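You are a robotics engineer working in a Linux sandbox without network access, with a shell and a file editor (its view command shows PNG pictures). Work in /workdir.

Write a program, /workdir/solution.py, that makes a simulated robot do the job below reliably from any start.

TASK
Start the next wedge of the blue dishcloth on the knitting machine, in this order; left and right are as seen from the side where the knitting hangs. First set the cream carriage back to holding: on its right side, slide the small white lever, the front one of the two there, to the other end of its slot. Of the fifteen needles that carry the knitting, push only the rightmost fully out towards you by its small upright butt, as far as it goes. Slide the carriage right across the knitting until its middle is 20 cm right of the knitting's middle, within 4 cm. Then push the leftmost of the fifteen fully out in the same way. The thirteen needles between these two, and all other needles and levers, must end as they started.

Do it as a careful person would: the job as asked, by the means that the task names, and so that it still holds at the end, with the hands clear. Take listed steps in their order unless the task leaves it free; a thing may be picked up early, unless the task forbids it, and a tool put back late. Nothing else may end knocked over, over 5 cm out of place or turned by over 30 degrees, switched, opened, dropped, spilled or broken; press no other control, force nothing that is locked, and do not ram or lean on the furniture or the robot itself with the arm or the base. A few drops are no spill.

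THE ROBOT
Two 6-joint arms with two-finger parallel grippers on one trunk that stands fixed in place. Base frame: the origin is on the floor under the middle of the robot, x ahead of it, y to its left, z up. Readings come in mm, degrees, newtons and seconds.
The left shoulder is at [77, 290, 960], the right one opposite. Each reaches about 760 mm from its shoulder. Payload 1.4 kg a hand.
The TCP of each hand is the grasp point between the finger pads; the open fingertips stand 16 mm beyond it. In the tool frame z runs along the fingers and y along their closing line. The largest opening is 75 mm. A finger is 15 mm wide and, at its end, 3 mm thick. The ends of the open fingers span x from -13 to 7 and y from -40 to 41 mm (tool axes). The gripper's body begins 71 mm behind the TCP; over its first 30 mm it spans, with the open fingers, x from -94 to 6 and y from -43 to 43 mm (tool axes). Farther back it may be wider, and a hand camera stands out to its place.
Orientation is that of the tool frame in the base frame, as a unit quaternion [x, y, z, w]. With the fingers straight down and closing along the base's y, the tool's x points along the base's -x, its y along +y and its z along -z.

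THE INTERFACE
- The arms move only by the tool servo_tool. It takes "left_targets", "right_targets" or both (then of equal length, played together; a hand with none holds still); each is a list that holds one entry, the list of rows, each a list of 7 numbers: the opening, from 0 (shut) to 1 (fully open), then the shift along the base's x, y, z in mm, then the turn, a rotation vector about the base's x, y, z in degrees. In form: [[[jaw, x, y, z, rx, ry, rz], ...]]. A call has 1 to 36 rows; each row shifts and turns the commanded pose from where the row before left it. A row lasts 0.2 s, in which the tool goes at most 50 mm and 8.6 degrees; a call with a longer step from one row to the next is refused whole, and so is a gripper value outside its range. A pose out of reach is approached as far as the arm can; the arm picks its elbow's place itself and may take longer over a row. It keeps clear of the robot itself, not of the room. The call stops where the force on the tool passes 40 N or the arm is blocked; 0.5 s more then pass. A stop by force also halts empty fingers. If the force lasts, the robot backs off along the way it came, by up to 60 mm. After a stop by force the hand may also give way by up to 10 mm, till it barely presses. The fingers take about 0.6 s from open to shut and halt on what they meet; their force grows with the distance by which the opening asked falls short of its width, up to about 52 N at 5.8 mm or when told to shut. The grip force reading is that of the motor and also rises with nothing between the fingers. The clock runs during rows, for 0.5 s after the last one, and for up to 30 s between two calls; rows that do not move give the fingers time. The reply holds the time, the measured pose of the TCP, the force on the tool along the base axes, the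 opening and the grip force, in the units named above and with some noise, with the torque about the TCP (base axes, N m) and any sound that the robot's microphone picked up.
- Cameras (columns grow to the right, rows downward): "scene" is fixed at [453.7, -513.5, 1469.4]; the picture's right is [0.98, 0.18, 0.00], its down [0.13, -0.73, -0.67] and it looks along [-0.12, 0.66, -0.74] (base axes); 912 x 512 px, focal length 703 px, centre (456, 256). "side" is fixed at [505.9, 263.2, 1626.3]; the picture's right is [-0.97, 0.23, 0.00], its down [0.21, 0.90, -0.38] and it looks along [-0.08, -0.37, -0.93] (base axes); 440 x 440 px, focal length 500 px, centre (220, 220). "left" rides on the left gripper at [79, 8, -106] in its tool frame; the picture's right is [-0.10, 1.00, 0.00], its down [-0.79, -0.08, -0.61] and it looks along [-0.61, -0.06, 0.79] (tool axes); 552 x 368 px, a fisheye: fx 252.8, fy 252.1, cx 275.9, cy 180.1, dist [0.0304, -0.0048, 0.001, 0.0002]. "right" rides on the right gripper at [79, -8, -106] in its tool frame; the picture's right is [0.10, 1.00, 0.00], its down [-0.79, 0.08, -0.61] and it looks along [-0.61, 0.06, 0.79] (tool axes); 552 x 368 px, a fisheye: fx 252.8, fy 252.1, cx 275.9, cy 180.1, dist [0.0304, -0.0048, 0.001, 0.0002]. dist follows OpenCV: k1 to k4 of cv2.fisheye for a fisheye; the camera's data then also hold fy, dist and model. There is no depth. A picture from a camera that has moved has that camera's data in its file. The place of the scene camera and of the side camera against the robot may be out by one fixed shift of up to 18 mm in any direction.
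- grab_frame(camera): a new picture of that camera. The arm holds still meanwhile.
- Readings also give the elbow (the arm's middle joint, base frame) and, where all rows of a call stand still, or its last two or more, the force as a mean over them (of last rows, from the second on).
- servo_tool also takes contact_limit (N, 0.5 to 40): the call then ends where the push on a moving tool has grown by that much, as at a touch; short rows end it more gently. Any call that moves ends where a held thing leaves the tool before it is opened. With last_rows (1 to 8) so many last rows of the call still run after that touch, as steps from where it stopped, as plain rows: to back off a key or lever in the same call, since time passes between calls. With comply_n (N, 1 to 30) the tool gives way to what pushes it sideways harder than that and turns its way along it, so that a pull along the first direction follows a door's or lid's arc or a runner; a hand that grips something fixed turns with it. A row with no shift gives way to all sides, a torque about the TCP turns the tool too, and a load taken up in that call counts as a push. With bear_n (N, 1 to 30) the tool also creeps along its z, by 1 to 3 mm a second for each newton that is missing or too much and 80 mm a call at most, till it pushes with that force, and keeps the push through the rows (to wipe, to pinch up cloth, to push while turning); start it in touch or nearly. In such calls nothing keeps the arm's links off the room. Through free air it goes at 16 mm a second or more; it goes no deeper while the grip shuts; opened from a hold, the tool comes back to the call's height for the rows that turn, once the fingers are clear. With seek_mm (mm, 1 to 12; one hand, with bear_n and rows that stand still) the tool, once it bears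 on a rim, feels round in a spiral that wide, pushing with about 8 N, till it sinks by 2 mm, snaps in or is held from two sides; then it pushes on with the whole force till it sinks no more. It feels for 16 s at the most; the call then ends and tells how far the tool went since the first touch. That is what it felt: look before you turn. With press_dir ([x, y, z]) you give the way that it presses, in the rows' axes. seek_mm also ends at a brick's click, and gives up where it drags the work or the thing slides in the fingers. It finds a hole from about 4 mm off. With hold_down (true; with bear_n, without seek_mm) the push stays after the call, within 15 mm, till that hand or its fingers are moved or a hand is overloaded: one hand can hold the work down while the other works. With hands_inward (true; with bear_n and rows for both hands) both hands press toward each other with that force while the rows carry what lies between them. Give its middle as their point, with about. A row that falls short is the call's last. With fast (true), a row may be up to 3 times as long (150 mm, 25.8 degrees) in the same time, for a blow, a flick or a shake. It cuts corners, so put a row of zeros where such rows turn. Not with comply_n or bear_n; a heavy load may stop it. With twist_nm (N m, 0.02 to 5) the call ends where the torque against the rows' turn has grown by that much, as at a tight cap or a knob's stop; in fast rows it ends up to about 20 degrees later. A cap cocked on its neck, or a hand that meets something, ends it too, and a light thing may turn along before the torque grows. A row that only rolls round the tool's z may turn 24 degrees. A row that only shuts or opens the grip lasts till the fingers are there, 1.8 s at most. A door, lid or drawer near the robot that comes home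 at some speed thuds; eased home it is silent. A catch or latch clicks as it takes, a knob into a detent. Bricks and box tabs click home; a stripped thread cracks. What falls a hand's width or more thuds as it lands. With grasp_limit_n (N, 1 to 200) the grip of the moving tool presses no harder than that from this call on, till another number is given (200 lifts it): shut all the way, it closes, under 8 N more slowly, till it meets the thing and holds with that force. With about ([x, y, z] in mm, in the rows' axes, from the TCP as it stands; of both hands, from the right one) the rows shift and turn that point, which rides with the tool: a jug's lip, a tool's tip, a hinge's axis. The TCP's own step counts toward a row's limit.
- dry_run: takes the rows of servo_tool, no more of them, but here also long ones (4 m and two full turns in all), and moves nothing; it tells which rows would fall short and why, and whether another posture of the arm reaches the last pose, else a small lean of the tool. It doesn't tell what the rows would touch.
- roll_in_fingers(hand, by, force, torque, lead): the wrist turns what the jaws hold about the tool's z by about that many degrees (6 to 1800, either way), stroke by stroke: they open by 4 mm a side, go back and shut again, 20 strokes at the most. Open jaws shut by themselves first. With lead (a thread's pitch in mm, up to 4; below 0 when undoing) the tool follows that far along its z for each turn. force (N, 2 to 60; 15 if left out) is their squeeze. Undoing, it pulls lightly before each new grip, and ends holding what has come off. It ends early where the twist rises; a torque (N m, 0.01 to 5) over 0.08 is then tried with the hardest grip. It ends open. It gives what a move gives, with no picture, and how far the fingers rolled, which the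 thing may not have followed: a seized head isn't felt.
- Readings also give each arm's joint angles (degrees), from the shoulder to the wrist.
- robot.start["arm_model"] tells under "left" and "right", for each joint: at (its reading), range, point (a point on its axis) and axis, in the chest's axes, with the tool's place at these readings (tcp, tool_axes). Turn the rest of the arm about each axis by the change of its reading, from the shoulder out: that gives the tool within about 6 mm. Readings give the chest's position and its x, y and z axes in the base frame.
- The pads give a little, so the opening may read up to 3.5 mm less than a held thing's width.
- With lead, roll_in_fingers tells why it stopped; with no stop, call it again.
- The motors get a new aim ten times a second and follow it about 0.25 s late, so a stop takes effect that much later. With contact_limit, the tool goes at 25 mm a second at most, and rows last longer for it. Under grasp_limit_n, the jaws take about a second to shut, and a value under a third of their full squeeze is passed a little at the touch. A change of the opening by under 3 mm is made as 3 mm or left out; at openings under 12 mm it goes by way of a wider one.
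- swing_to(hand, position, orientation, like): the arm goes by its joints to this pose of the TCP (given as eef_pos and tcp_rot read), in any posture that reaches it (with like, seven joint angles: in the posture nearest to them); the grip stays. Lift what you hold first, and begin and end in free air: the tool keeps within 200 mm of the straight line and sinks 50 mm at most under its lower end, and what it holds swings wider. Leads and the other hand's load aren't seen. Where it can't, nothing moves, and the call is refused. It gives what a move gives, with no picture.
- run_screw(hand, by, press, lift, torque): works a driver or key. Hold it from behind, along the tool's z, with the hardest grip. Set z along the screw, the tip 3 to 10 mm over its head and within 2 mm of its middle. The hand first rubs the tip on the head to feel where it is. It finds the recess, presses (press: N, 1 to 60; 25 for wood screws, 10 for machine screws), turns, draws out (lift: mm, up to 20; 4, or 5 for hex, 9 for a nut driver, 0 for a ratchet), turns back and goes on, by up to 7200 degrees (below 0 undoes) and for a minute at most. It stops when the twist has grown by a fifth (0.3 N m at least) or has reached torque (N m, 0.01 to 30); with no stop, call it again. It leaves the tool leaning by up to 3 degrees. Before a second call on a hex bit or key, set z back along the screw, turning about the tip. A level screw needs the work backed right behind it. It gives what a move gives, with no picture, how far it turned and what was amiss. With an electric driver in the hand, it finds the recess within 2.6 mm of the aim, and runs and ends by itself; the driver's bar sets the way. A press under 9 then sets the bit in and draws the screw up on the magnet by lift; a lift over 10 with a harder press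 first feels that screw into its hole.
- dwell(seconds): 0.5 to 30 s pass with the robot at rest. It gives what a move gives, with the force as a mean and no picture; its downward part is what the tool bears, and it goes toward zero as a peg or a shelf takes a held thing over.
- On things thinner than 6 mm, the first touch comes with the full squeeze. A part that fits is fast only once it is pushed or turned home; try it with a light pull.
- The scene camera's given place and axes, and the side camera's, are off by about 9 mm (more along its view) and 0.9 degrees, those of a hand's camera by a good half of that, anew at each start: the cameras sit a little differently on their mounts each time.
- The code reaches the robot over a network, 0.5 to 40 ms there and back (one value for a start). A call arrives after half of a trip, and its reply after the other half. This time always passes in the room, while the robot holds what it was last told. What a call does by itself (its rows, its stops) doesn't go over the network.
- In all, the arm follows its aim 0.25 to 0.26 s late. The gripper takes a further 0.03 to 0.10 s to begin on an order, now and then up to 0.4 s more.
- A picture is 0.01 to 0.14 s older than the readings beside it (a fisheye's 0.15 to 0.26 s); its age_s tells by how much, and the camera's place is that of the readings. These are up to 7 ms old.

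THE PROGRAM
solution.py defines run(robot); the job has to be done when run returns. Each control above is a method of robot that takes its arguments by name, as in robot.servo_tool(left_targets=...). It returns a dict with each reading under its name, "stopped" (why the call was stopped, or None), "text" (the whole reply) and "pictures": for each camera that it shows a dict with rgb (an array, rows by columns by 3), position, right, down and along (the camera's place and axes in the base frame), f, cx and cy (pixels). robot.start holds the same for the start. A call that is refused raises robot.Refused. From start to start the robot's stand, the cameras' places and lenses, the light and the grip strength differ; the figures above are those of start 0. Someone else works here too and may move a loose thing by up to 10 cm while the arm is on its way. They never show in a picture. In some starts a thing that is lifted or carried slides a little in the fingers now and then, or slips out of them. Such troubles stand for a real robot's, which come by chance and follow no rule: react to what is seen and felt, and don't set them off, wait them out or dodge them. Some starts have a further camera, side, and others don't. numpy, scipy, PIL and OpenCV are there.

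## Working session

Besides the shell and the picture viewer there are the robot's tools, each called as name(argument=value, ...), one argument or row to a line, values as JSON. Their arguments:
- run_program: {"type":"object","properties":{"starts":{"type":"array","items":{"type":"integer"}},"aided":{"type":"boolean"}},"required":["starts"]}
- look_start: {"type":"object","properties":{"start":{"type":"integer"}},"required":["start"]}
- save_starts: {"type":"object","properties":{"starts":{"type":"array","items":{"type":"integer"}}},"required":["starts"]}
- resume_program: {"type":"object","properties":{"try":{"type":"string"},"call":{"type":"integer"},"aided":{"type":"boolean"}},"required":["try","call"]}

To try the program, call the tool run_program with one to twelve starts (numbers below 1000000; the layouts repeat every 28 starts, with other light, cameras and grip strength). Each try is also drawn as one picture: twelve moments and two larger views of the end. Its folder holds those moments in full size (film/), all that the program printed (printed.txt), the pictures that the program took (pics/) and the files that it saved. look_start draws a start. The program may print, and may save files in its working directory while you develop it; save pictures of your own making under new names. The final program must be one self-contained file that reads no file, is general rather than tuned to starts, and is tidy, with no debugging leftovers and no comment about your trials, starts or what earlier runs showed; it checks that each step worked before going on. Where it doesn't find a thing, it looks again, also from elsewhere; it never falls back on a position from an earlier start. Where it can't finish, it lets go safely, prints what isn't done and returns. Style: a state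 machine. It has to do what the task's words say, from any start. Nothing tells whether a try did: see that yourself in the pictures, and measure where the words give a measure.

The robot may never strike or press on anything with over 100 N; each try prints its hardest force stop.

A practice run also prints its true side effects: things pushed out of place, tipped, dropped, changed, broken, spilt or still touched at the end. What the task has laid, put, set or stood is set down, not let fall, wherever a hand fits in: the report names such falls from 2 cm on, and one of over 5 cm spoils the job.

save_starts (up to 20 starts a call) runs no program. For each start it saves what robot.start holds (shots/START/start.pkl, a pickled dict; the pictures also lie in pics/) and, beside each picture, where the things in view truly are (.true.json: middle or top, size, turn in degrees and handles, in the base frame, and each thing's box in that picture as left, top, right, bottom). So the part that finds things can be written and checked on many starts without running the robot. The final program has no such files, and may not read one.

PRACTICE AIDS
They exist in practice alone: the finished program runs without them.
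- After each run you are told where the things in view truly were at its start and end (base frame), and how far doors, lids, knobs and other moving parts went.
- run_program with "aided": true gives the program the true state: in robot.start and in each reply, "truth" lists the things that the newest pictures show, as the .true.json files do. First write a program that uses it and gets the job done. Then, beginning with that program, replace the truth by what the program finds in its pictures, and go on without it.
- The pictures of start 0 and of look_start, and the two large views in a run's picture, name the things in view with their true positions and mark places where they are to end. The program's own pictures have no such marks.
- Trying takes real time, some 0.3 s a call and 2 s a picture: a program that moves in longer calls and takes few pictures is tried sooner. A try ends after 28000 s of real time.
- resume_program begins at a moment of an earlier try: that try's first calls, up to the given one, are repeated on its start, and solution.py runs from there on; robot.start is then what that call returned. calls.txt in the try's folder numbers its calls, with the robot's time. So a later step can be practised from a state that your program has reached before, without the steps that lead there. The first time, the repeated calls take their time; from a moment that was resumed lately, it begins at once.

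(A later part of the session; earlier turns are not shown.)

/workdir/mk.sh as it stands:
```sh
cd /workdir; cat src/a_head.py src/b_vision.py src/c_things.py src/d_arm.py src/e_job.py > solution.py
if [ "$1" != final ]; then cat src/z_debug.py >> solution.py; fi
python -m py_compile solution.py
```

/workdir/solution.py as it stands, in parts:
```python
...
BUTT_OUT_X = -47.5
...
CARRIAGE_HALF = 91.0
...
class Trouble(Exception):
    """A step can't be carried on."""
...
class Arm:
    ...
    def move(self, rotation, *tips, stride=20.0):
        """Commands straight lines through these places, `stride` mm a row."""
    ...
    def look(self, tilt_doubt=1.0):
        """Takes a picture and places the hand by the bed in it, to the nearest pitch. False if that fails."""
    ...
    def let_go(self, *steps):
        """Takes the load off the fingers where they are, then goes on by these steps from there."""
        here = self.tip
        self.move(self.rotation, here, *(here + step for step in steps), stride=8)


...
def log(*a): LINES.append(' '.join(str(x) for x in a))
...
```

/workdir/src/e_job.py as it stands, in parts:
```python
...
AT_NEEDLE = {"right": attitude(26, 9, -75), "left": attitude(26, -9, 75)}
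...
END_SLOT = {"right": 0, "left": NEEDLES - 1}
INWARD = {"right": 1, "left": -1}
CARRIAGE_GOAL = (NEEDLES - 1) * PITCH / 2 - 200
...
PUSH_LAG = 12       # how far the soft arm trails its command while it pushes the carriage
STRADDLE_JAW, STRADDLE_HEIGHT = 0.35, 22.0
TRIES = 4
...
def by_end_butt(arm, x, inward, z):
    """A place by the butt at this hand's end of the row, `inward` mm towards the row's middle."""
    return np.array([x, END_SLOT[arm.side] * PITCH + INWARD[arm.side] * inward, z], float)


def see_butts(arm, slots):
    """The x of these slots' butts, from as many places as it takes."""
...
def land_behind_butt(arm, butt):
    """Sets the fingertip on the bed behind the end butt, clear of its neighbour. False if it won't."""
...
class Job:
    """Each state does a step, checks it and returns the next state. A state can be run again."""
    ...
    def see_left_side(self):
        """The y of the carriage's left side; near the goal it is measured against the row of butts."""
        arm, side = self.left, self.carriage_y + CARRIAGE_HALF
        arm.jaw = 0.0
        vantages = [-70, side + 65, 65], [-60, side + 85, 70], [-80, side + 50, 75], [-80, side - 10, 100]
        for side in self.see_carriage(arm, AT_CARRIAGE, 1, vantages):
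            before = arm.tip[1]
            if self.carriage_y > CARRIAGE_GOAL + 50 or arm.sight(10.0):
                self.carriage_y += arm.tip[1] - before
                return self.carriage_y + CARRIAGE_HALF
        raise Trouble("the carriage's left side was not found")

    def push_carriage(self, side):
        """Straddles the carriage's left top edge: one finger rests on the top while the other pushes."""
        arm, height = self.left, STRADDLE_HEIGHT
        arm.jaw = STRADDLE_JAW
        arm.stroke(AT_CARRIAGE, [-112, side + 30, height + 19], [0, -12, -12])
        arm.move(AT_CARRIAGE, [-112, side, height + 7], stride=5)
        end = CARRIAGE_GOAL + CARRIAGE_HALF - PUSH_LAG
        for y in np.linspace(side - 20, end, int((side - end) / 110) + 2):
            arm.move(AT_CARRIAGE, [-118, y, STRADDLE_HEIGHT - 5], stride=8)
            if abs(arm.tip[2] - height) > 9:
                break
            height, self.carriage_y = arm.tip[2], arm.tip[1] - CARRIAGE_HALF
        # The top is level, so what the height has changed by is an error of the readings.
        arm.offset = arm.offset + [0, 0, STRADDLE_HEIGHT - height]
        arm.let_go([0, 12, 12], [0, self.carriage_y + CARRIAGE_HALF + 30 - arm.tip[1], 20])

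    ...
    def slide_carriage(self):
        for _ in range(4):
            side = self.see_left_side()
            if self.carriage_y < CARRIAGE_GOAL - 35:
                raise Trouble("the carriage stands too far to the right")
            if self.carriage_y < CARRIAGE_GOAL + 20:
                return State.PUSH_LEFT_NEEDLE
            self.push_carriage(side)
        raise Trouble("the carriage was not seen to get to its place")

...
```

```bash
cd /workdir; for d in runs/019_*; do echo "== $d"; grep -E 'UNDECIDED|FAILED|LANDED|LEVER|BUTT_PLACES|MOUNT|None' $d/log.txt | sed -E 's/sag \[[^]]*\]//; s/miss \[[^]]*\]//;s/F \[[^]]*\]//' | cut -c1-150; grep -E 'to \[-118' $d/log.txt | sed -E 's/.*miss (\[[^]]*\]).*F (\[[^]]*\]).*/\1/' | tr '\n' ' '; echo;  grep -A3 -E 'to \[-118. +-75' $d/log.txt | tail -2 | sed -E 's/sag \[[^]]*\]//; s/miss \[[^]]*\]//;s/F \[[^]]*\]//'; done
```

```text
== runs/019_start19
MOUNT (array([ 76.6, -8.9, -116. ]), np.float64(139.3))
BUTT_PLACES [0.4]
FIND_CARRIAGE None
FIND_LEVER [-59.5 169.3 24. ]
FIND_LEVER [-48.5 169.1 24. ]
BUTT_PLACES [0.4]
LANDED True right [8.5 1.5 5.3]
BUTT_PLACES [-47.4]
MOUNT (array([ 70. , 8.4, -118.2]), np.float64(137.6))
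BUTT_PLACES [0.1]
LANDED True left [ 9. -1.8 5.7]
BUTT_PLACES [-47.4]
BUTT_PLACES [-47.4 0.4 0.6 0.4 0.4 0.4 0.4 0.4 0.4 0.4 0.4 0.4 0.4 0.4 -47.6]
[ 7.9 11.2 4.2] [ 9.2 10.9 2.7] [15.6 17.6 2.9] [21. 15.6 3.8] [17.6 10.2 5.5] 
#73 l to [-70. -0.3 65. ]    | look [-67.5 0.1 64.5] jump [-2. -1.5 -0.4]
FIND_CARRIAGE -66.0 | look [-67.5 0.1 64.5] jump [ 0. -0. 0.] sight True 13.0
== runs/019_start20
MOUNT (array([ 70.9, -3.5, -122.2]), np.float64(141.3))
BUTT_PLACES [0.1]
FIND_CARRIAGE None
FIND_LEVER [-59.5 169.6 24. ]
FIND_LEVER [-47. 169.2 24. ]
BUTT_PLACES [0.1]
LANDED True right [10. 1.5 5.1]
BUTT_PLACES [-47.6]
MOUNT (array([ 62.7, 10.2, -116.7]), np.float64(132.9))
BUTT_PLACES [0.1]
LANDED True left [ 8. -1.4 4.7]
BUTT_PLACES [-47.4]
BUTT_PLACES [-47.4 0.6 0.6 0.6 0.6 0.4 0.4 0.4 0.4 0.4 0.4 0.4 0.4 0.4 -47.6]
[ 7.3 13. 4.2] [7.7 8.7 4.5] [16.4 18.5 5.5] [21.4 10.5 6.9] [16.5 6.1 8.6] 
#76 l to [-70. -4.4 65. ]    | look [-67.8 -2.3 67.2] jump [-0.7 2.3 0.7]
FIND_CARRIAGE -65.4 | look [-67.7 -2.4 67.3] jump [ 0.1 -0. 0.1] sight True 6.5
== runs/019_start21
MOUNT (array([ 66.6, -8.2, -119.3]), np.float64(136.9))
BUTT_PLACES [0.1]
FIND_CARRIAGE None
FIND_LEVER [-61. 169. 24.]
FIND_LEVER [-49. 169. 24.]
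BUTT_PLACES [0.1]
LANDED True right [8.8 1. 5.7]
BUTT_PLACES [-47.4]
MOUNT (array([ 68.5, 11. , -123.1]), np.float64(141.3))
BUTT_PLACES [0.4]
LANDED True left [ 8.9 -1.9 5.8]
BUTT_PLACES [-47.6]
BUTT_PLACES [-47.4 0.6 0.6 0.4 0.6 0.4 0.4 0.4 0.6 0.6 0.4 0.4 0.4 0.4 -47.6]
[ 7. 12.5 5.1] [8.3 8.3 5.9] [12. 11.8 6.8] [25.3 24.1 7. ] [21.4 9.4 8.5] [19. 7.1 9.6] 
#74 l to [-70. -3.4 65. ]    | look [-61.7 -5.1 64.3] jump [ 4.7 -2.6 -1.7]
FIND_CARRIAGE -67.0 | look [-61.7 -5.1 64.3] jump [ 0. -0. 0.] sight True 6.5
== runs/019_start22
MOUNT (array([ 68.6, -5.5, -119.2]), np.float64(137.7))
BUTT_PLACES [0.1]
FIND_CARRIAGE None
FIND_LEVER [-58.5 169. 24. ]
FIND_LEVER [-46.5 169.9 24. ]
BUTT_PLACES [0.4]
LANDED True right [8.3 0.9 6.6]
BUTT_PLACES [-47.4]
MOUNT (array([ 77.5, 4.8, -114.4]), np.float64(138.3))
BUTT_PLACES [0.1]
LANDED True left [ 8.1 -1.5 6.8]
BUTT_PLACES [-47.4]
BUTT_PLACES [-47.4 0.6 0.6 0.4 0.4 0.4 0.4 0.4 0.4 0.4 0.4 0.4 0.1 0.1 -47.4]
[ 6.3 11.8 4.2] [7.7 9.3 4.7] [12.5 13.8 5.4] [25.4 20.9 6.4] [18.9 6.8 8.2] [17.7 4.6 10. ] 
#74 l to [-70. -5.9 65. ]    | look [-67. -8.5 63.9] jump [ 0.8 -1.5 0.2]
FIND_CARRIAGE -67.8 | look [-67. -8.5 63.9] jump [0. 0. 0.1] sight True -13.0
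== runs/019_start23
MOUNT (array([ 69.6, -6.4, -117.3]), np.float64(136.5))
BUTT_PLACES [0.1]
FIND_CARRIAGE None
FIND_LEVER [-60. 168.9 24. ]
FIND_LEVER [-47.5 169.3 24. ]
BUTT_PLACES [0.1]
LANDED True right [8.8 2.3 5. ]
BUTT_PLACES [-47.4]
MOUNT (array([ 70.5, 8.1, -127.9]), np.float64(146.2))
FIND_CARRIAGE -66.0 | look [-68.2 -1.9 68.3] jump [0. 0. 0.] sight UNDECIDED 0.0
BUTT_PLACES [0.4]
LANDED True left [ 8.7 -2. 5.9]
BUTT_PLACES [-47.6]
BUTT_PLACES [-47.2 0.6 0.6 0.6 0.4 0.4 0.4 0.4 0.4 0.1 0.4 0.4 0.4 0.1 -47.4]
[ 8. 12.5 3.3] [ 8.2 11. 1.7] [14.9 18.5 1.1] [20.3 18. 1.6] [15.9 10.9 3.2] 
#73 l to [-70. 0.4 65. ]    | look [-68.3 -1.9 68.3] jump [-0.7 -2.3 0.5]
FIND_CARRIAGE -66.0 | look [-68.2 -1.9 68.3] jump [0. 0. 0.] sight UNDECIDED 0.0
== runs/019_start24
MOUNT (array([ 70. , -10.4, -119.3]), np.float64(138.7))
BUTT_PLACES [0.1]
FIND_CARRIAGE None
FIND_LEVER [-58.5 169.3 24. ]
FIND_LEVER [-46. 169.9 24. ]
BUTT_PLACES [0.1]
LANDED True right [8.1 0.7 5.6]
BUTT_PLACES [-47.6]
MOUNT (array([ 68.6, 6.6, -118.5]), np.float64(137.1))
BUTT_PLACES [-0.1]
LANDED True left [ 7.5 -1.4 5. ]
BUTT_PLACES [-47.6]
BUTT_PLACES [-47.4 0.4 0.4 0.6 0.4 0.4 0.4 0.4 0.4 0.4 0.1 0.1 0.1 0.4 -47.6]
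[ 7.5 11.9 4.3] [ 9.4 10.8 5.1] [18.8 20.3 6.7] [22. 9.9 8.6] [18.5 6.8 10.3] 
#73 l to [-70. -3.7 65. ]    | look [-68.9 1.3 68.9] jump [-1.1 2.4 1. ]
FIND_CARRIAGE -63.0 | look [-68.8 1.3 68.9] jump [ 0. -0. 0.]
```

View /workdir/runs/019_start23/film.png

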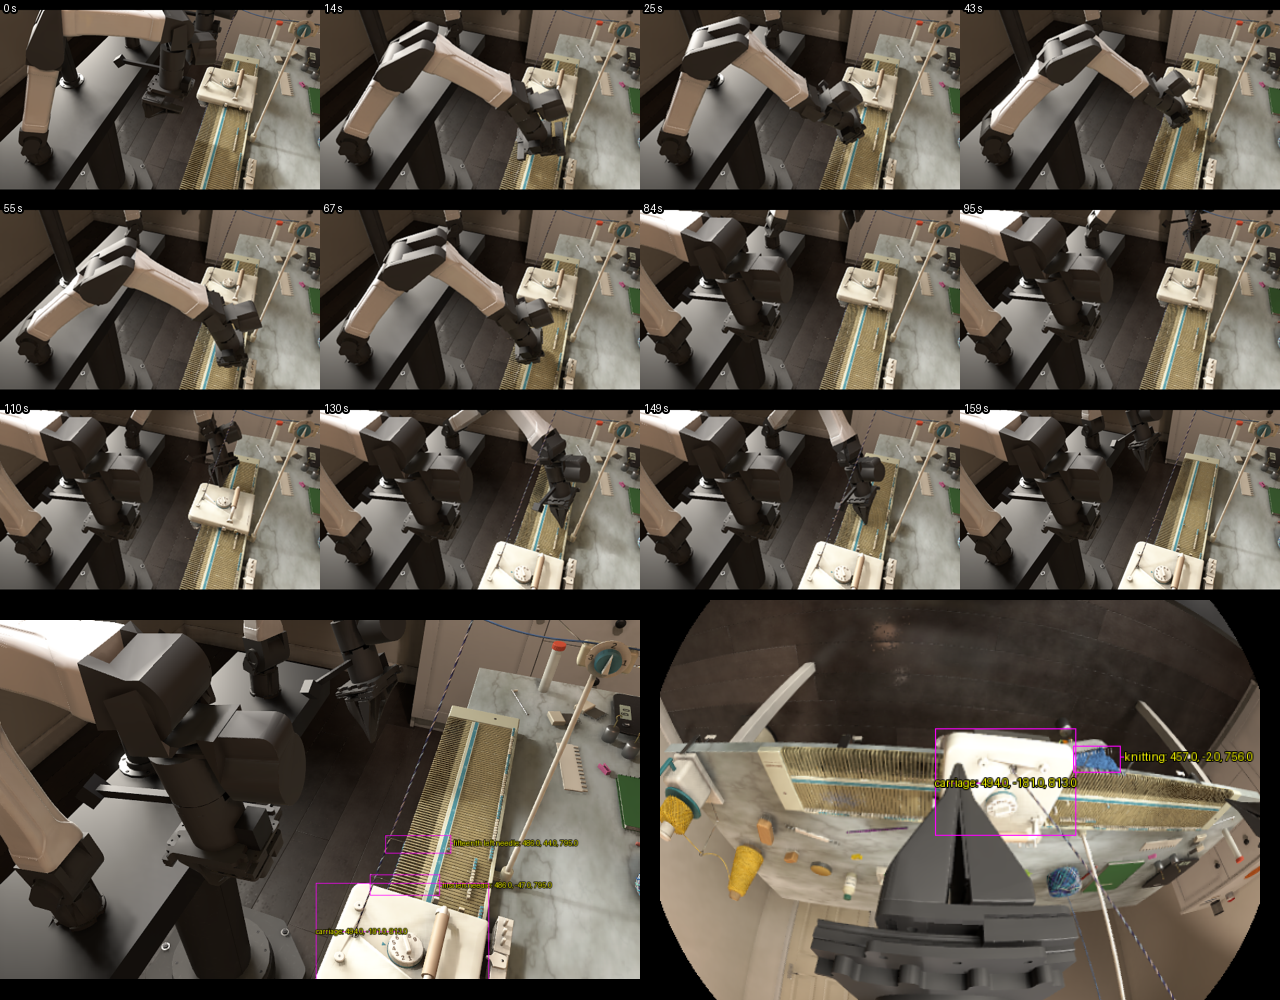

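```bash
cd /workdir; sed -i 's/or arm.sight(10.0):/or arm.sight(15.0):/' src/e_job.py; sh mk.sh; cat >> solution.py <<'E'

_pc=Job.push_carriage;N=[0]
def _p(s,side):
    global PUSH_LAG
    PUSH_LAG=12 if N[0] else -22
    N[0]+=1;log('PUSH',side);_pc(s,side)
Job.push_carriage=_p
E
python -m py_compile solution.py
```

```text
(no output)
```

run_program(
  starts=[18,23,25],
)

```text
start 18: the program ran to its end; ended at 169 s after 102 calls; force stops 0; side effects: none; picture: runs/020_start18/film.png
truly, at the start (base frame, mm): right hold lever middle [524.0, 197.0, 805.0], slid to 13.0 (shut 0.0, open 13.0); first left needle middle [533.0, 3.0, 795.0], slid to 22.2 (shut 0.0, open 70.0); carriage middle [494.0, 276.0, 813.0], slid to -276.0 (shut -440.0, open 440.0); stitch dial middle [501.0, 276.0, 834.0], turned to 120.0 degrees (shut 0.0, open 240.0); carriage handle middle [537.0, 276.0, 861.0], turned to 0.0 degrees (shut 0.0, open 80.0); left hold lever middle [537.0, 355.0, 805.0], slid to 0.0 (shut 0.0, open 13.0); knitting middle [457.0, 48.0, 756.0], its own corners [[449.0, 75.0, 718.0], [458.0, -3.0, 745.0], [458.0, 0.0, 781.0], [458.0, 96.0, 781.0]], 20% lying open; thirteenth left needle middle [533.0, 81.0, 795.0], slid to 22.2 (shut 0.0, open 70.0); left slip lever middle [563.0, 375.0, 816.0], slid to 0.0 (shut 0.0, open 13.0); cast-on comb middle [456.0, 20.0, 720.0], turned -90.0 degrees; second left needle middle [533.0, 10.0, 795.0], slid to 22.2 (shut 0.0, open 70.0); eleventh left needle middle [533.0, 68.0, 795.0], slid to 22.2 (shut 0.0, open 70.0); third left needle middle [533.0, 16.0, 795.0], slid to 22.2 (shut 0.0, open 70.0); fourth left needle middle [533.0, 23.0, 795.0], slid to 22.2 (shut 0.0, open 70.0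); tenth left needle middle [533.0, 62.0, 795.0], slid to 22.2 (shut 0.0, open 70.0); fifth left needle middle [533.0, 29.0, 795.0], slid to 22.2 (shut 0.0, open 70.0)
truly, at the end (base frame, mm): right hold lever middle [537.0, -232.0, 805.0], slid to 0.0 (shut 0.0, open 13.0); first left needle middle [486.0, 3.0, 795.0], slid to 69.5 (shut 0.0, open 70.0); carriage middle [494.0, -153.0, 813.0], slid to 153.3 (shut -440.0, open 440.0); fifteenth left needle middle [486.0, 94.0, 795.0], slid to 69.5 (shut 0.0, open 70.0); fifteenth left needle latch middle [421.0, 94.0, 790.0], turned to 16.3 degrees (shut 14.0, open 172.0); eleventh left needle latch middle [468.0, 68.0, 790.0], turned to 16.9 degrees (shut 14.0, open 172.0); tenth left needle latch middle [468.0, 62.0, 790.0], turned to 17.0 degrees (shut 14.0, open 172.0); ninth left needle latch middle [468.0, 55.0, 790.0], turned to 16.4 degrees (shut 14.0, open 172.0); eighth left needle latch middle [468.0, 49.0, 790.0], turned to 17.0 degrees (shut 14.0, open 172.0); seventh left needle latch middle [468.0, 42.0, 790.0], turned to 17.0 degrees (shut 14.0, open 172.0); sixth left needle latch middle [468.0, 36.0, 790.0], turned to 14.7 degrees (shut 14.0, open 172.0); fifth left needle latch middle [468.0, 29.0, 790.0], turned to 16.4 degrees (shut 14.0, open 172.0); first left needle latch middle [430.0, 3.0, 790.0], turned to 169.5 degrees (shut 14.0, open 172.0); fourth left needle latch middle [468.0, 23.0, 790.0], turned to 16.4 degrees (shut 14.0, open 172.0); third left needle latch middle [468.0, 16.0, 790.0], turned to 16.9 degrees (shut 14.0, open 172.0); knitting middle [457.0, 48.0, 756.0], its own corners [[449.0, 75.0, 718.0], [458.0, -3.0, 745.0], [458.0, 0.0, 781.0], [458.0, 96.0, 781.0]],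 20% lying open
truly, parts that move: right hold lever slides from 0 (shut) to 13 (open) mm: 13 at the start, -0 to 13 on the way, 0 at the end; first left needle slides from 0 (shut) to 70 (open) mm: 22.2 at the start, 22.2 to 69.5 on the way, 69.5 at the end; carriage slides from -440 (shut) to 440 (open) mm: -276 at the start, -276.2 to 153.3 on the way, 153.3 at the end; stitch dial turns from 0 (shut) to 240 (open) degrees: 120 at the start, 120 to 120 on the way, 120 at the end; carriage handle turns from 0 (shut) to 80 (open) degrees: 0 at the start, 0 to 0 on the way, 0 at the end; left hold lever slides from 0 (shut) to 13 (open) mm: 0 at the start, 0 to 0 on the way, 0 at the end; thirteenth left needle slides from 0 (shut) to 70 (open) mm: 22.2 at the start, 22.2 to 22.2 on the way, 22.2 at the end; left slip lever slides from 0 (shut) to 13 (open) mm: 0 at the start, 0 to 0 on the way, 0 at the end
The next wedge is started.

start 23: the program ran to its end; ended at 177 s after 108 calls; force stops 0; side effects: none; picture: runs/020_start23/film.png
truly, at the start (base frame, mm): right hold lever middle [524.0, 147.0, 805.0], slid to 13.0 (shut 0.0, open 13.0); first left needle middle [533.0, -47.0, 795.0], slid to 22.2 (shut 0.0, open 70.0); carriage middle [494.0, 226.0, 813.0], slid to -276.0 (shut -440.0, open 440.0); stitch dial middle [501.0, 226.0, 834.0], turned to 120.0 degrees (shut 0.0, open 240.0); carriage handle middle [537.0, 226.0, 861.0], turned to 0.0 degrees (shut 0.0, open 80.0); knitting middle [457.0, -2.0, 756.0], its own corners [[449.0, 25.0, 718.0], [458.0, -53.0, 745.0], [458.0, -50.0, 781.0], [458.0, 46.0, 781.0]], 20% lying open; left hold lever middle [537.0, 305.0, 805.0], slid to 0.0 (shut 0.0, open 13.0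); right slip lever middle [563.0, 127.0, 816.0], slid to 0.0 (shut 0.0, open 13.0); third left needle middle [533.0, -34.0, 795.0], slid to 22.2 (shut 0.0, open 70.0); ninth right needle middle [556.0, -105.0, 795.0], slid to 0.0 (shut 0.0, open 70.0); eighth right needle middle [556.0, -99.0, 795.0], slid to 0.0 (shut 0.0, open 70.0); tenth right needle middle [556.0, -112.0, 795.0], slid to 0.0 (shut 0.0, open 70.0); seventh right needle middle [556.0, -92.0, 795.0], slid to 0.0 (shut 0.0, open 70.0); eleventh right needle middle [556.0, -118.0, 795.0], slid to 0.0 (shut 0.0, open 70.0); sixth right needle middle [556.0, -86.0, 795.0], slid to 0.0 (shut 0.0, open 70.0); twelfth right needle middle [556.0, -125.0, 795.0], slid to 0.0 (shut 0.0, open 70.0)
truly, at the end (base frame, mm): right hold lever middle [537.0, -280.0, 805.0], slid to 0.0 (shut 0.0, open 13.0); first left needle middle [486.0, -47.0, 795.0], slid to 69.5 (shut 0.0, open 70.0); carriage middle [494.0, -201.0, 813.0], slid to 151.1 (shut -440.0, open 440.0); fifteenth left needle middle [486.0, 44.0, 795.0], slid to 69.5 (shut 0.0, open 70.0); fifteenth left needle latch middle [421.0, 44.0, 790.0], turned to 16.3 degrees (shut 14.0, open 172.0); tenth left needle latch middle [468.0, 12.0, 790.0], turned to 17.0 degrees (shut 14.0, open 172.0); eighth left needle latch middle [468.0, -1.0, 790.0], turned to 17.1 degrees (shut 14.0, open 172.0); seventh left needle latch middle [468.0, -8.0, 790.0], turned to 16.9 degrees (shut 14.0, open 172.0); sixth left needle latch middle [468.0, -14.0, 790.0], turned to 16.4 degrees (shut 14.0, open 172.0); fifth left needle latch middle [468.0, -21.0, 790.0], turned to 16.4 degrees (shut 14.0, open 172.0); first left needle latch middle [430.0, -47.0, 790.0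], turned to 169.6 degrees (shut 14.0, open 172.0); fourth left needle latch middle [468.0, -27.0, 790.0], turned to 16.4 degrees (shut 14.0, open 172.0); knitting middle [457.0, -2.0, 756.0], its own corners [[449.0, 25.0, 718.0], [458.0, -53.0, 745.0], [458.0, -50.0, 781.0], [458.0, 46.0, 781.0]], 20% lying open; third left needle latch middle [468.0, -34.0, 790.0], turned to 16.4 degrees (shut 14.0, open 172.0); fourteenth left needle middle [533.0, 38.0, 795.0], slid to 22.2 (shut 0.0, open 70.0); thirteenth left needle middle [533.0, 31.0, 795.0], slid to 22.1 (shut 0.0, open 70.0)
truly, parts that move: right hold lever slides from 0 (shut) to 13 (open) mm: 13 at the start, -0 to 13 on the way, 0 at the end; first left needle slides from 0 (shut) to 70 (open) mm: 22.2 at the start, 22.2 to 69.5 on the way, 69.5 at the end; carriage slides from -440 (shut) to 440 (open) mm: -276 at the start, -276.2 to 151.1 on the way, 151.1 at the end; stitch dial turns from 0 (shut) to 240 (open) degrees: 120 at the start, 120 to 120 on the way, 120 at the end; carriage handle turns from 0 (shut) to 80 (open) degrees: 0 at the start, 0 to 0 on the way, 0 at the end; left hold lever slides from 0 (shut) to 13 (open) mm: 0 at the start, 0 to 0 on the way, 0 at the end; right slip lever slides from 0 (shut) to 13 (open) mm: 0 at the start, 0 to 0 on the way, 0 at the end; third left needle slides from 0 (shut) to 70 (open) mm: 22.2 at the start, 22.2 to 22.2 on the way, 22.2 at the end
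The next wedge is started.

start 25: the program ran to its end; ended at 171 s after 105 calls; force stops 0; side effects: none; picture: runs/020_start25/film.png
truly, at the start (base frame, mm): right hold lever middle [524.0, 147.0, 805.0], slid to 13.0 (shut 0.0, open 13.0); first left needle middle [533.0, -47.0, 795.0], slid to 22.2 (shut 0.0, open 70.0); carriage middle [494.0, 226.0, 813.0], slid to -276.0 (shut -440.0, open 440.0); fifteenth left needle middle [533.0, 44.0, 795.0], slid to 22.5 (shut 0.0, open 70.0); stitch dial middle [501.0, 226.0, 834.0], turned to 120.0 degrees (shut 0.0, open 240.0); carriage handle middle [537.0, 226.0, 861.0], turned to 0.0 degrees (shut 0.0, open 80.0); knitting middle [457.0, -2.0, 756.0], its own corners [[449.0, 25.0, 718.0], [458.0, -53.0, 745.0], [458.0, -50.0, 781.0], [458.0, 46.0, 781.0]], 20% lying open; second left needle middle [533.0, -40.0, 795.0], slid to 22.2 (shut 0.0, open 70.0); third left needle middle [533.0, -34.0, 795.0], slid to 22.2 (shut 0.0, open 70.0); fourth left needle middle [533.0, -27.0, 795.0], slid to 22.2 (shut 0.0, open 70.0); fifth left needle middle [533.0, -21.0, 795.0], slid to 22.2 (shut 0.0, open 70.0); right slip lever middle [563.0, 127.0, 816.0], slid to 0.0 (shut 0.0, open 13.0); cast-on comb middle [456.0, -30.0, 720.0], turned -90.0 degrees; sixth left needle middle [533.0, -14.0, 795.0], slid to 22.2 (shut 0.0, open 70.0); seventh left needle middle [533.0, -8.0, 795.0], slid to 22.2 (shut 0.0, open 70.0); eighth left needle middle [533.0, -1.0, 795.0], slid to 22.2 (shut 0.0, open 70.0)
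truly, at the end (base frame, mm): first left needle middle [486.0, -47.0, 795.0], slid to 69.5 (shut 0.0, open 70.0); carriage middle [494.0, -201.0, 813.0], slid to 151.1 (shut -440.0, open 440.0); fifteenth left needle middle [486.0, 44.0, 795.0], slid to 69.5 (shut 0.0, open 70.0); fifteenth left needle latch middle [421.0, 44.0, 790.0], turned to 16.3 degrees (shut 14.0, open 172.0); tenth left needle latch middle [468.0, 12.0, 790.0], turned to 17.0 degrees (shut 14.0, open 172.0); ninth left needle latch middle [468.0, 5.0, 790.0], turned to 16.3 degrees (shut 14.0, open 172.0); eighth left needle latch middle [468.0, -1.0, 790.0], turned to 17.0 degrees (shut 14.0, open 172.0); seventh left needle latch middle [468.0, -8.0, 790.0], turned to 17.0 degrees (shut 14.0, open 172.0); sixth left needle latch middle [468.0, -14.0, 790.0], turned to 14.7 degrees (shut 14.0, open 172.0); fifth left needle latch middle [468.0, -21.0, 790.0], turned to 16.4 degrees (shut 14.0, open 172.0); first left needle latch middle [430.0, -47.0, 790.0], turned to 169.6 degrees (shut 14.0, open 172.0); fourth left needle latch middle [468.0, -27.0, 790.0], turned to 16.4 degrees (shut 14.0, open 172.0); fourteenth left needle middle [533.0, 38.0, 795.0], slid to 22.2 (shut 0.0, open 70.0); knitting middle [457.0, -2.0, 756.0], its own corners [[449.0, 25.0, 718.0], [458.0, -53.0, 745.0], [458.0, -50.0, 781.0], [458.0, 46.0, 781.0]], 20% lying open; third left needle latch middle [468.0, -34.0, 790.0], turned to 16.9 degrees (shut 14.0, open 172.0); thirteenth left needle middle [533.0, 31.0, 795.0], slid to 22.2 (shut 0.0, open 70.0)
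truly, parts that move: right hold lever slides from 0 (shut) to 13 (open) mm: 13 at the start, -0 to 13 on the way, 0 at the end; first left needle slides from 0 (shut) to 70 (open) mm: 22.2 at the start, 22.2 to 69.5 on the way, 69.5 at the end; carriage slides from -440 (shut) to 440 (open) mm: -276 at the start, -276 to 151.1 on the way, 151.1 at the end; fifteenth left needle slides from 0 (shut) to 70 (open) mm: 22.5 at the start, 22.2 to 69.5 on the way, 69.5 at the end; stitch dial turns from 0 (shut) to 240 (open) degrees: 120 at the start, 120 to 120 on the way, 120 at the end; carriage handle turns from 0 (shut) to 80 (open) degrees: 0 at the start, 0 to 0 on the way, 0 at the end; second left needle slides from 0 (shut) to 70 (open) mm: 22.2 at the start, 22.1 to 22.2 on the way, 22.1 at the end; third left needle slides from 0 (shut) to 70 (open) mm: 22.2 at the start, 22.2 to 22.2 on the way, 22.2 at the end
The next wedge is started.
```

```bash
cd /workdir; python - <<'E'
p='src/e_job.py';s=open(p).read()
s=s.replace("""        end = CARRIAGE_GOAL + CARRIAGE_HALF - PUSH_LAG
""","""        end = np.average([CARRIAGE_GOAL + CARRIAGE_HALF - PUSH_LAG, side], weights=[PUSH_SHARE, 1 - PUSH_SHARE])
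""")
s=s.replace("""STRADDLE_JAW, STRADDLE_HEIGHT""","""PUSH_SHARE = 0.98   # a push stops a little short, as the carriage is not brought back
STRADDLE_JAW, STRADDLE_HEIGHT""",1)
s=s.replace("""        end = np.average([CARRIAGE_GOAL + CARRIAGE_HALF - PUSH_LAG, side], weights=[PUSH_SHARE, 1 - PUSH_SHARE])
""","""        end = side + PUSH_SHARE * (CARRIAGE_GOAL - self.carriage_y) - PUSH_LAG
""")
s=s.replace("self.carriage_y < CARRIAGE_GOAL + 20","self.carriage_y < CARRIAGE_GOAL + 22")
open(p,'w').write(s)
E
cat > dev/probe.py <<'E'

OVERLAP=@OV@
def push_needle(arm):
    for _ in range(4):
        butt, nb = see_butts(arm, [END_SLOT[arm.side], END_SLOT[arm.side]+INWARD[arm.side]])
        print('P',arm.side,'butt',round(butt,1),'nb',round(nb,1))
        if butt < BUTT_OUT_X + 1.5:
            return
        if land_behind_butt(arm, butt):
            path = [(butt, OVERLAP, 1), (butt - 12, OVERLAP, 0), (BUTT_OUT_X - 12, OVERLAP + 4, 0)]
            r=[(arm.tip-by_end_butt(arm,0,0,0))[1]*INWARD[arm.side]]
            for place in path:
                arm.move(AT_NEEDLE[arm.side], by_end_butt(arm, *place), stride=3)
                arm.look();r.append((arm.tip-by_end_butt(arm,0,0,0))[1]*INWARD[arm.side])
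            print('P  inward',np.round(r,1))
        arm.let_go([1, 0, 25])
    raise Trouble("x")
E
sh mk.sh; sed 's/@OV@/2.9/' dev/probe.py >> solution.py; python -m py_compile solution.py
```

```text
(no output)
```

run_program(
  starts=[19,20,24],
)

```text
start 19: the program ran to its end; ended at 158 s after 103 calls; force stops 0; side effects: none; picture: runs/021_start19/film.png
truly, at the start (base frame, mm): right hold lever middle [524.0, 147.0, 805.0], slid to 13.0 (shut 0.0, open 13.0); first left needle middle [533.0, -47.0, 795.0], slid to 22.2 (shut 0.0, open 70.0); carriage middle [494.0, 226.0, 813.0], slid to -276.0 (shut -440.0, open 440.0); fifteenth left needle middle [533.0, 44.0, 795.0], slid to 22.5 (shut 0.0, open 70.0); knitting middle [457.0, -2.0, 756.0], its own corners [[449.0, 25.0, 718.0], [458.0, -53.0, 745.0], [458.0, -50.0, 781.0], [458.0, 46.0, 781.0]], 20% lying open; cast-on comb middle [456.0, -30.0, 720.0], turned -90.0 degrees; tenth left needle middle [533.0, 12.0, 795.0], slid to 22.2 (shut 0.0, open 70.0); eleventh left needle middle [533.0, 18.0, 795.0], slid to 22.2 (shut 0.0, open 70.0); twelfth left needle middle [533.0, 25.0, 795.0], slid to 22.2 (shut 0.0, open 70.0); fifth right needle middle [556.0, -79.0, 795.0], slid to 0.0 (shut 0.0, open 70.0); sixth right needle middle [556.0, -86.0, 795.0], slid to 0.0 (shut 0.0, open 70.0); fourteenth left needle middle [533.0, 38.0, 795.0], slid to 22.2 (shut 0.0, open 70.0); eighth right needle middle [556.0, -99.0, 795.0], slid to 0.0 (shut 0.0, open 70.0); ninth right needle middle [556.0, -105.0, 795.0], slid to 0.0 (shut 0.0, open 70.0); tenth right needle middle [556.0, -112.0, 795.0], slid to 0.0 (shut 0.0, open 70.0); eleventh right needle middle [556.0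, -118.0, 795.0], slid to 0.0 (shut 0.0, open 70.0)
truly, at the end (base frame, mm): first left needle middle [486.0, -47.0, 795.0], slid to 69.5 (shut 0.0, open 70.0); carriage middle [494.0, -181.0, 813.0], slid to 131.2 (shut -440.0, open 440.0); fifteenth left needle middle [486.0, 44.0, 795.0], slid to 69.5 (shut 0.0, open 70.0); fifteenth left needle latch middle [421.0, 44.0, 790.0], turned to 16.2 degrees (shut 14.0, open 172.0); eleventh left needle latch middle [468.0, 18.0, 790.0], turned to 16.9 degrees (shut 14.0, open 172.0); tenth left needle latch middle [468.0, 12.0, 790.0], turned to 17.0 degrees (shut 14.0, open 172.0); ninth left needle latch middle [468.0, 5.0, 790.0], turned to 16.4 degrees (shut 14.0, open 172.0); eighth left needle latch middle [468.0, -1.0, 790.0], turned to 17.0 degrees (shut 14.0, open 172.0); seventh left needle latch middle [468.0, -8.0, 790.0], turned to 17.0 degrees (shut 14.0, open 172.0); sixth left needle latch middle [468.0, -14.0, 790.0], turned to 14.7 degrees (shut 14.0, open 172.0); fifth left needle latch middle [468.0, -21.0, 790.0], turned to 16.3 degrees (shut 14.0, open 172.0); first left needle latch middle [430.0, -47.0, 790.0], turned to 169.6 degrees (shut 14.0, open 172.0); fourth left needle latch middle [468.0, -27.0, 790.0], turned to 16.4 degrees (shut 14.0, open 172.0); fourteenth left needle middle [533.0, 38.0, 795.0], slid to 22.1 (shut 0.0, open 70.0); knitting middle [457.0, -2.0, 756.0], its own corners [[449.0, 25.0, 718.0], [458.0, -53.0, 745.0], [458.0, -50.0, 781.0], [458.0, 46.0, 781.0]], 20% lying open; third left needle latch middle [468.0, -34.0, 790.0], turned to 16.4 degrees (shut 14.0, open 172.0)
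truly, parts that move: right hold lever slides from 0 (shut) to 13 (open) mm: 13 at the start, -0 to 13 on the way, 0 at the end; first left needle slides from 0 (shut) to 70 (open) mm: 22.2 at the start, 22.2 to 69.5 on the way, 69.5 at the end; carriage slides from -440 (shut) to 440 (open) mm: -276 at the start, -276.2 to 131.2 on the way, 131.2 at the end; fifteenth left needle slides from 0 (shut) to 70 (open) mm: 22.5 at the start, 22.1 to 69.5 on the way, 69.5 at the end; tenth left needle slides from 0 (shut) to 70 (open) mm: 22.2 at the start, 22.1 to 22.2 on the way, 22.1 at the end; eleventh left needle slides from 0 (shut) to 70 (open) mm: 22.2 at the start, 22.1 to 22.2 on the way, 22.1 at the end; twelfth left needle slides from 0 (shut) to 70 (open) mm: 22.2 at the start, 22.1 to 22.2 on the way, 22.1 at the end; fifth right needle slides from 0 (shut) to 70 (open) mm: 0 at the start, 0 to 0 on the way, 0 at the end
P right butt 0.1 nb 0.4
P  inward [3.  4.1 3.2 3.2]
P right butt -47.4 nb 0.4
P left butt 0.4 nb 0.6
P  inward [2.3 3.  3.  4.5]
P left butt -47.6 nb 0.4
The next wedge is started.

start 20: the program ran to its end; ended at 161 s after 105 calls; force stops 0; side effects: none; picture: runs/021_start20/film.png
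truly, at the start (base frame, mm): right hold lever middle [524.0, 197.0, 805.0], slid to 13.0 (shut 0.0, open 13.0); first left needle middle [533.0, 3.0, 795.0], slid to 22.2 (shut 0.0, open 70.0); carriage middle [494.0, 276.0, 813.0], slid to -276.0 (shut -440.0, open 440.0); fifteenth left needle middle [533.0, 94.0, 795.0], slid to 22.5 (shut 0.0, open 70.0); stitch dial middle [501.0, 276.0, 834.0], turned to 120.0 degrees (shut 0.0, open 240.0); carriage handle middle [537.0, 276.0, 861.0], turned to 0.0 degrees (shut 0.0, open 80.0); right slip lever middle [563.0, 177.0, 816.0], slid to 0.0 (shut 0.0, open 13.0); twenty-eighth left needle middle [556.0, 179.0, 795.0], slid to 0.0 (shut 0.0, open 70.0); twenty-seventh left needle middle [556.0, 172.0, 795.0], slid to 0.0 (shut 0.0, open 70.0); twenty-sixth left needle middle [556.0, 166.0, 795.0], slid to 0.0 (shut 0.0, open 70.0); twenty-fifth left needle middle [556.0, 159.0, 795.0], slid to 0.0 (shut 0.0, open 70.0); twenty-fourth left needle middle [556.0, 153.0, 795.0], slid to 0.0 (shut 0.0, open 70.0); twenty-third left needle middle [556.0, 146.0, 795.0], slid to 0.0 (shut 0.0, open 70.0); twenty-second left needle middle [556.0, 140.0, 795.0], slid to 0.0 (shut 0.0, open 70.0); twenty-first left needle middle [556.0, 133.0, 795.0], slid to 0.0 (shut 0.0, open 70.0); twentieth left needle middle [556.0, 127.0, 795.0], slid to 0.0 (shut 0.0, open 70.0)
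truly, at the end (base frame, mm): first left needle middle [486.0, 3.0, 795.0], slid to 69.5 (shut 0.0, open 70.0); carriage middle [494.0, -134.0, 813.0], slid to 133.5 (shut -440.0, open 440.0); fifteenth left needle middle [486.0, 94.0, 795.0], slid to 69.5 (shut 0.0, open 70.0); fifteenth left needle latch middle [421.0, 94.0, 790.0], turned to 16.2 degrees (shut 14.0, open 172.0); tenth left needle latch middle [468.0, 62.0, 790.0], turned to 17.0 degrees (shut 14.0, open 172.0); ninth left needle latch middle [468.0, 55.0, 790.0], turned to 16.4 degrees (shut 14.0, open 172.0); eighth left needle latch middle [468.0, 49.0, 790.0], turned to 17.1 degrees (shut 14.0, open 172.0); seventh left needle latch middle [468.0, 42.0, 790.0], turned to 17.0 degrees (shut 14.0, open 172.0); sixth left needle latch middle [468.0, 36.0, 790.0], turned to 16.3 degrees (shut 14.0, open 172.0); first left needle latch middle [430.0, 3.0, 790.0], turned to 169.6 degrees (shut 14.0, open 172.0); fifth left needle latch middle [468.0, 29.0, 790.0], turned to 16.4 degrees (shut 14.0, open 172.0); fourth left needle latch middle [468.0, 23.0, 790.0], turned to 16.4 degrees (shut 14.0, open 172.0); third left needle latch middle [468.0, 16.0, 790.0], turned to 16.9 degrees (shut 14.0, open 172.0); knitting middle [457.0, 48.0, 756.0], its own corners [[449.0, 75.0, 718.0], [458.0, -3.0, 745.0], [458.0, 0.0, 781.0], [458.0, 96.0, 781.0]], 20% lying open; second left needle latch middle [468.0, 10.0, 790.0], turned to 17.0 degrees (shut 14.0, open 172.0); fourteenth left needle middle [533.0, 88.0, 795.0], slid to 22.2 (shut 0.0, open 70.0)
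truly, parts that move: right hold lever slides from 0 (shut) to 13 (open) mm: 13 at the start, -0 to 13 on the way, 0 at the end; first left needle slides from 0 (shut) to 70 (open) mm: 22.2 at the start, 22.2 to 69.5 on the way, 69.5 at the end; carriage slides from -440 (shut) to 440 (open) mm: -276 at the start, -276.1 to 133.5 on the way, 133.5 at the end; fifteenth left needle slides from 0 (shut) to 70 (open) mm: 22.5 at the start, 22.1 to 69.5 on the way, 69.5 at the end; stitch dial turns from 0 (shut) to 240 (open) degrees: 120 at the start, 120 to 120 on the way, 120 at the end; carriage handle turns from 0 (shut) to 80 (open) degrees: 0 at the start, 0 to 0 on the way, 0 at the end; right slip lever slides from 0 (shut) to 13 (open) mm: 0 at the start, 0 to 0 on the way, 0 at the end; twenty-eighth left needle slides from 0 (shut) to 70 (open) mm: 0 at the start, 0 to 0 on the way, 0 at the end
P right butt 0.1 nb 0.1
P  inward [2.  3.4 3.6 6.1]
P right butt -47.4 nb 0.1
P left butt 0.4 nb 0.4
P  inward [3.4 3.2 3.2 5.7]
P left butt -47.6 nb 0.1
The next wedge is started.

start 24: the program ran to its end; ended at 157 s after 103 calls; force stops 0; side effects: none; picture: runs/021_start24/film.png
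truly, at the start (base frame, mm): right hold lever middle [524.0, 197.0, 805.0], slid to 13.0 (shut 0.0, open 13.0); first left needle middle [533.0, 3.0, 795.0], slid to 22.2 (shut 0.0, open 70.0); carriage middle [494.0, 276.0, 813.0], slid to -276.0 (shut -440.0, open 440.0); stitch dial middle [501.0, 276.0, 834.0], turned to 120.0 degrees (shut 0.0, open 240.0); carriage handle middle [537.0, 276.0, 861.0], turned to 0.0 degrees (shut 0.0, open 80.0); right slip lever middle [563.0, 177.0, 816.0], slid to 0.0 (shut 0.0, open 13.0); twenty-seventh left needle middle [556.0, 172.0, 795.0], slid to 0.0 (shut 0.0, open 70.0); seventeenth right needle middle [556.0, -107.0, 795.0], slid to 0.0 (shut 0.0, open 70.0); eighteenth right needle middle [556.0, -114.0, 795.0], slid to 0.0 (shut 0.0, open 70.0); sixteenth right needle middle [556.0, -101.0, 795.0], slid to 0.0 (shut 0.0, open 70.0); fifteenth right needle middle [556.0, -94.0, 795.0], slid to 0.0 (shut 0.0, open 70.0); fourteenth right needle middle [556.0, -88.0, 795.0], slid to 0.0 (shut 0.0, open 70.0); thirteenth right needle middle [556.0, -81.0, 795.0], slid to 0.0 (shut 0.0, open 70.0); twelfth right needle middle [556.0, -75.0, 795.0], slid to 0.0 (shut 0.0, open 70.0); eleventh right needle middle [556.0, -68.0, 795.0], slid to 0.0 (shut 0.0, open 70.0); left hold lever middle [537.0, 354.0, 805.0], slid to 0.0 (shut 0.0, open 13.0)
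truly, at the end (base frame, mm): right hold lever middle [537.0, -218.0, 805.0], slid to 0.0 (shut 0.0, open 13.0); first left needle middle [486.0, 3.0, 795.0], slid to 69.5 (shut 0.0, open 70.0); carriage middle [494.0, -139.0, 813.0], slid to 139.1 (shut -440.0, open 440.0); fifteenth left needle middle [486.0, 94.0, 795.0], slid to 69.5 (shut 0.0, open 70.0); fifteenth left needle latch middle [421.0, 94.0, 790.0], turned to 16.2 degrees (shut 14.0, open 172.0); eleventh left needle latch middle [468.0, 68.0, 790.0], turned to 17.0 degrees (shut 14.0, open 172.0); tenth left needle latch middle [468.0, 62.0, 790.0], turned to 17.0 degrees (shut 14.0, open 172.0); ninth left needle latch middle [468.0, 55.0, 790.0], turned to 16.4 degrees (shut 14.0, open 172.0); eighth left needle latch middle [468.0, 49.0, 790.0], turned to 17.1 degrees (shut 14.0, open 172.0); seventh left needle latch middle [468.0, 42.0, 790.0], turned to 17.0 degrees (shut 14.0, open 172.0); sixth left needle latch middle [468.0, 36.0, 790.0], turned to 14.7 degrees (shut 14.0, open 172.0); fifth left needle latch middle [468.0, 29.0, 790.0], turned to 16.3 degrees (shut 14.0, open 172.0); first left needle latch middle [430.0, 3.0, 790.0], turned to 169.6 degrees (shut 14.0, open 172.0); fourth left needle latch middle [468.0, 23.0, 790.0], turned to 16.3 degrees (shut 14.0, open 172.0); knitting middle [457.0, 48.0, 756.0], its own corners [[449.0, 75.0, 718.0], [458.0, -3.0, 745.0], [458.0, 0.0, 781.0], [458.0, 96.0, 781.0]], 20% lying open; third left needle latch middle [468.0, 16.0, 790.0], turned to 16.9 degrees (shut 14.0, open 172.0)
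truly, parts that move: right hold lever slides from 0 (shut) to 13 (open) mm: 13 at the start, -0 to 13 on the way, 0 at the end; first left needle slides from 0 (shut) to 70 (open) mm: 22.2 at the start, 22.2 to 69.5 on the way, 69.5 at the end; carriage slides from -440 (shut) to 440 (open) mm: -276 at the start, -276.1 to 139.1 on the way, 139.1 at the end; stitch dial turns from 0 (shut) to 240 (open) degrees: 120 at the start, 120 to 120 on the way, 120 at the end; carriage handle turns from 0 (shut) to 80 (open) degrees: 0 at the start, 0 to 0 on the way, 0 at the end; right slip lever slides from 0 (shut) to 13 (open) mm: 0 at the start, 0 to 0 on the way, 0 at the end; twenty-seventh left needle slides from 0 (shut) to 70 (open) mm: 0 at the start, 0 to 0 on the way, 0 at the end; seventeenth right needle slides from 0 (shut) to 70 (open) mm: 0 at the start, 0 to 0 on the way, 0 at the end
P right butt 0.1 nb -0.1
P  inward [3.2 3.2 2.7 3.2]
P right butt -47.6 nb 0.1
P left butt 0.1 nb 0.4
P  inward [3.5 3.3 3.  4.5]
P left butt -47.6 nb 0.1
The next wedge is started.
```

```bash
cd /workdir; sh mk.sh; sed 's/@OV@/-0.4/' dev/probe.py >> solution.py; python -m py_compile solution.py
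```

```text
(no output)
```

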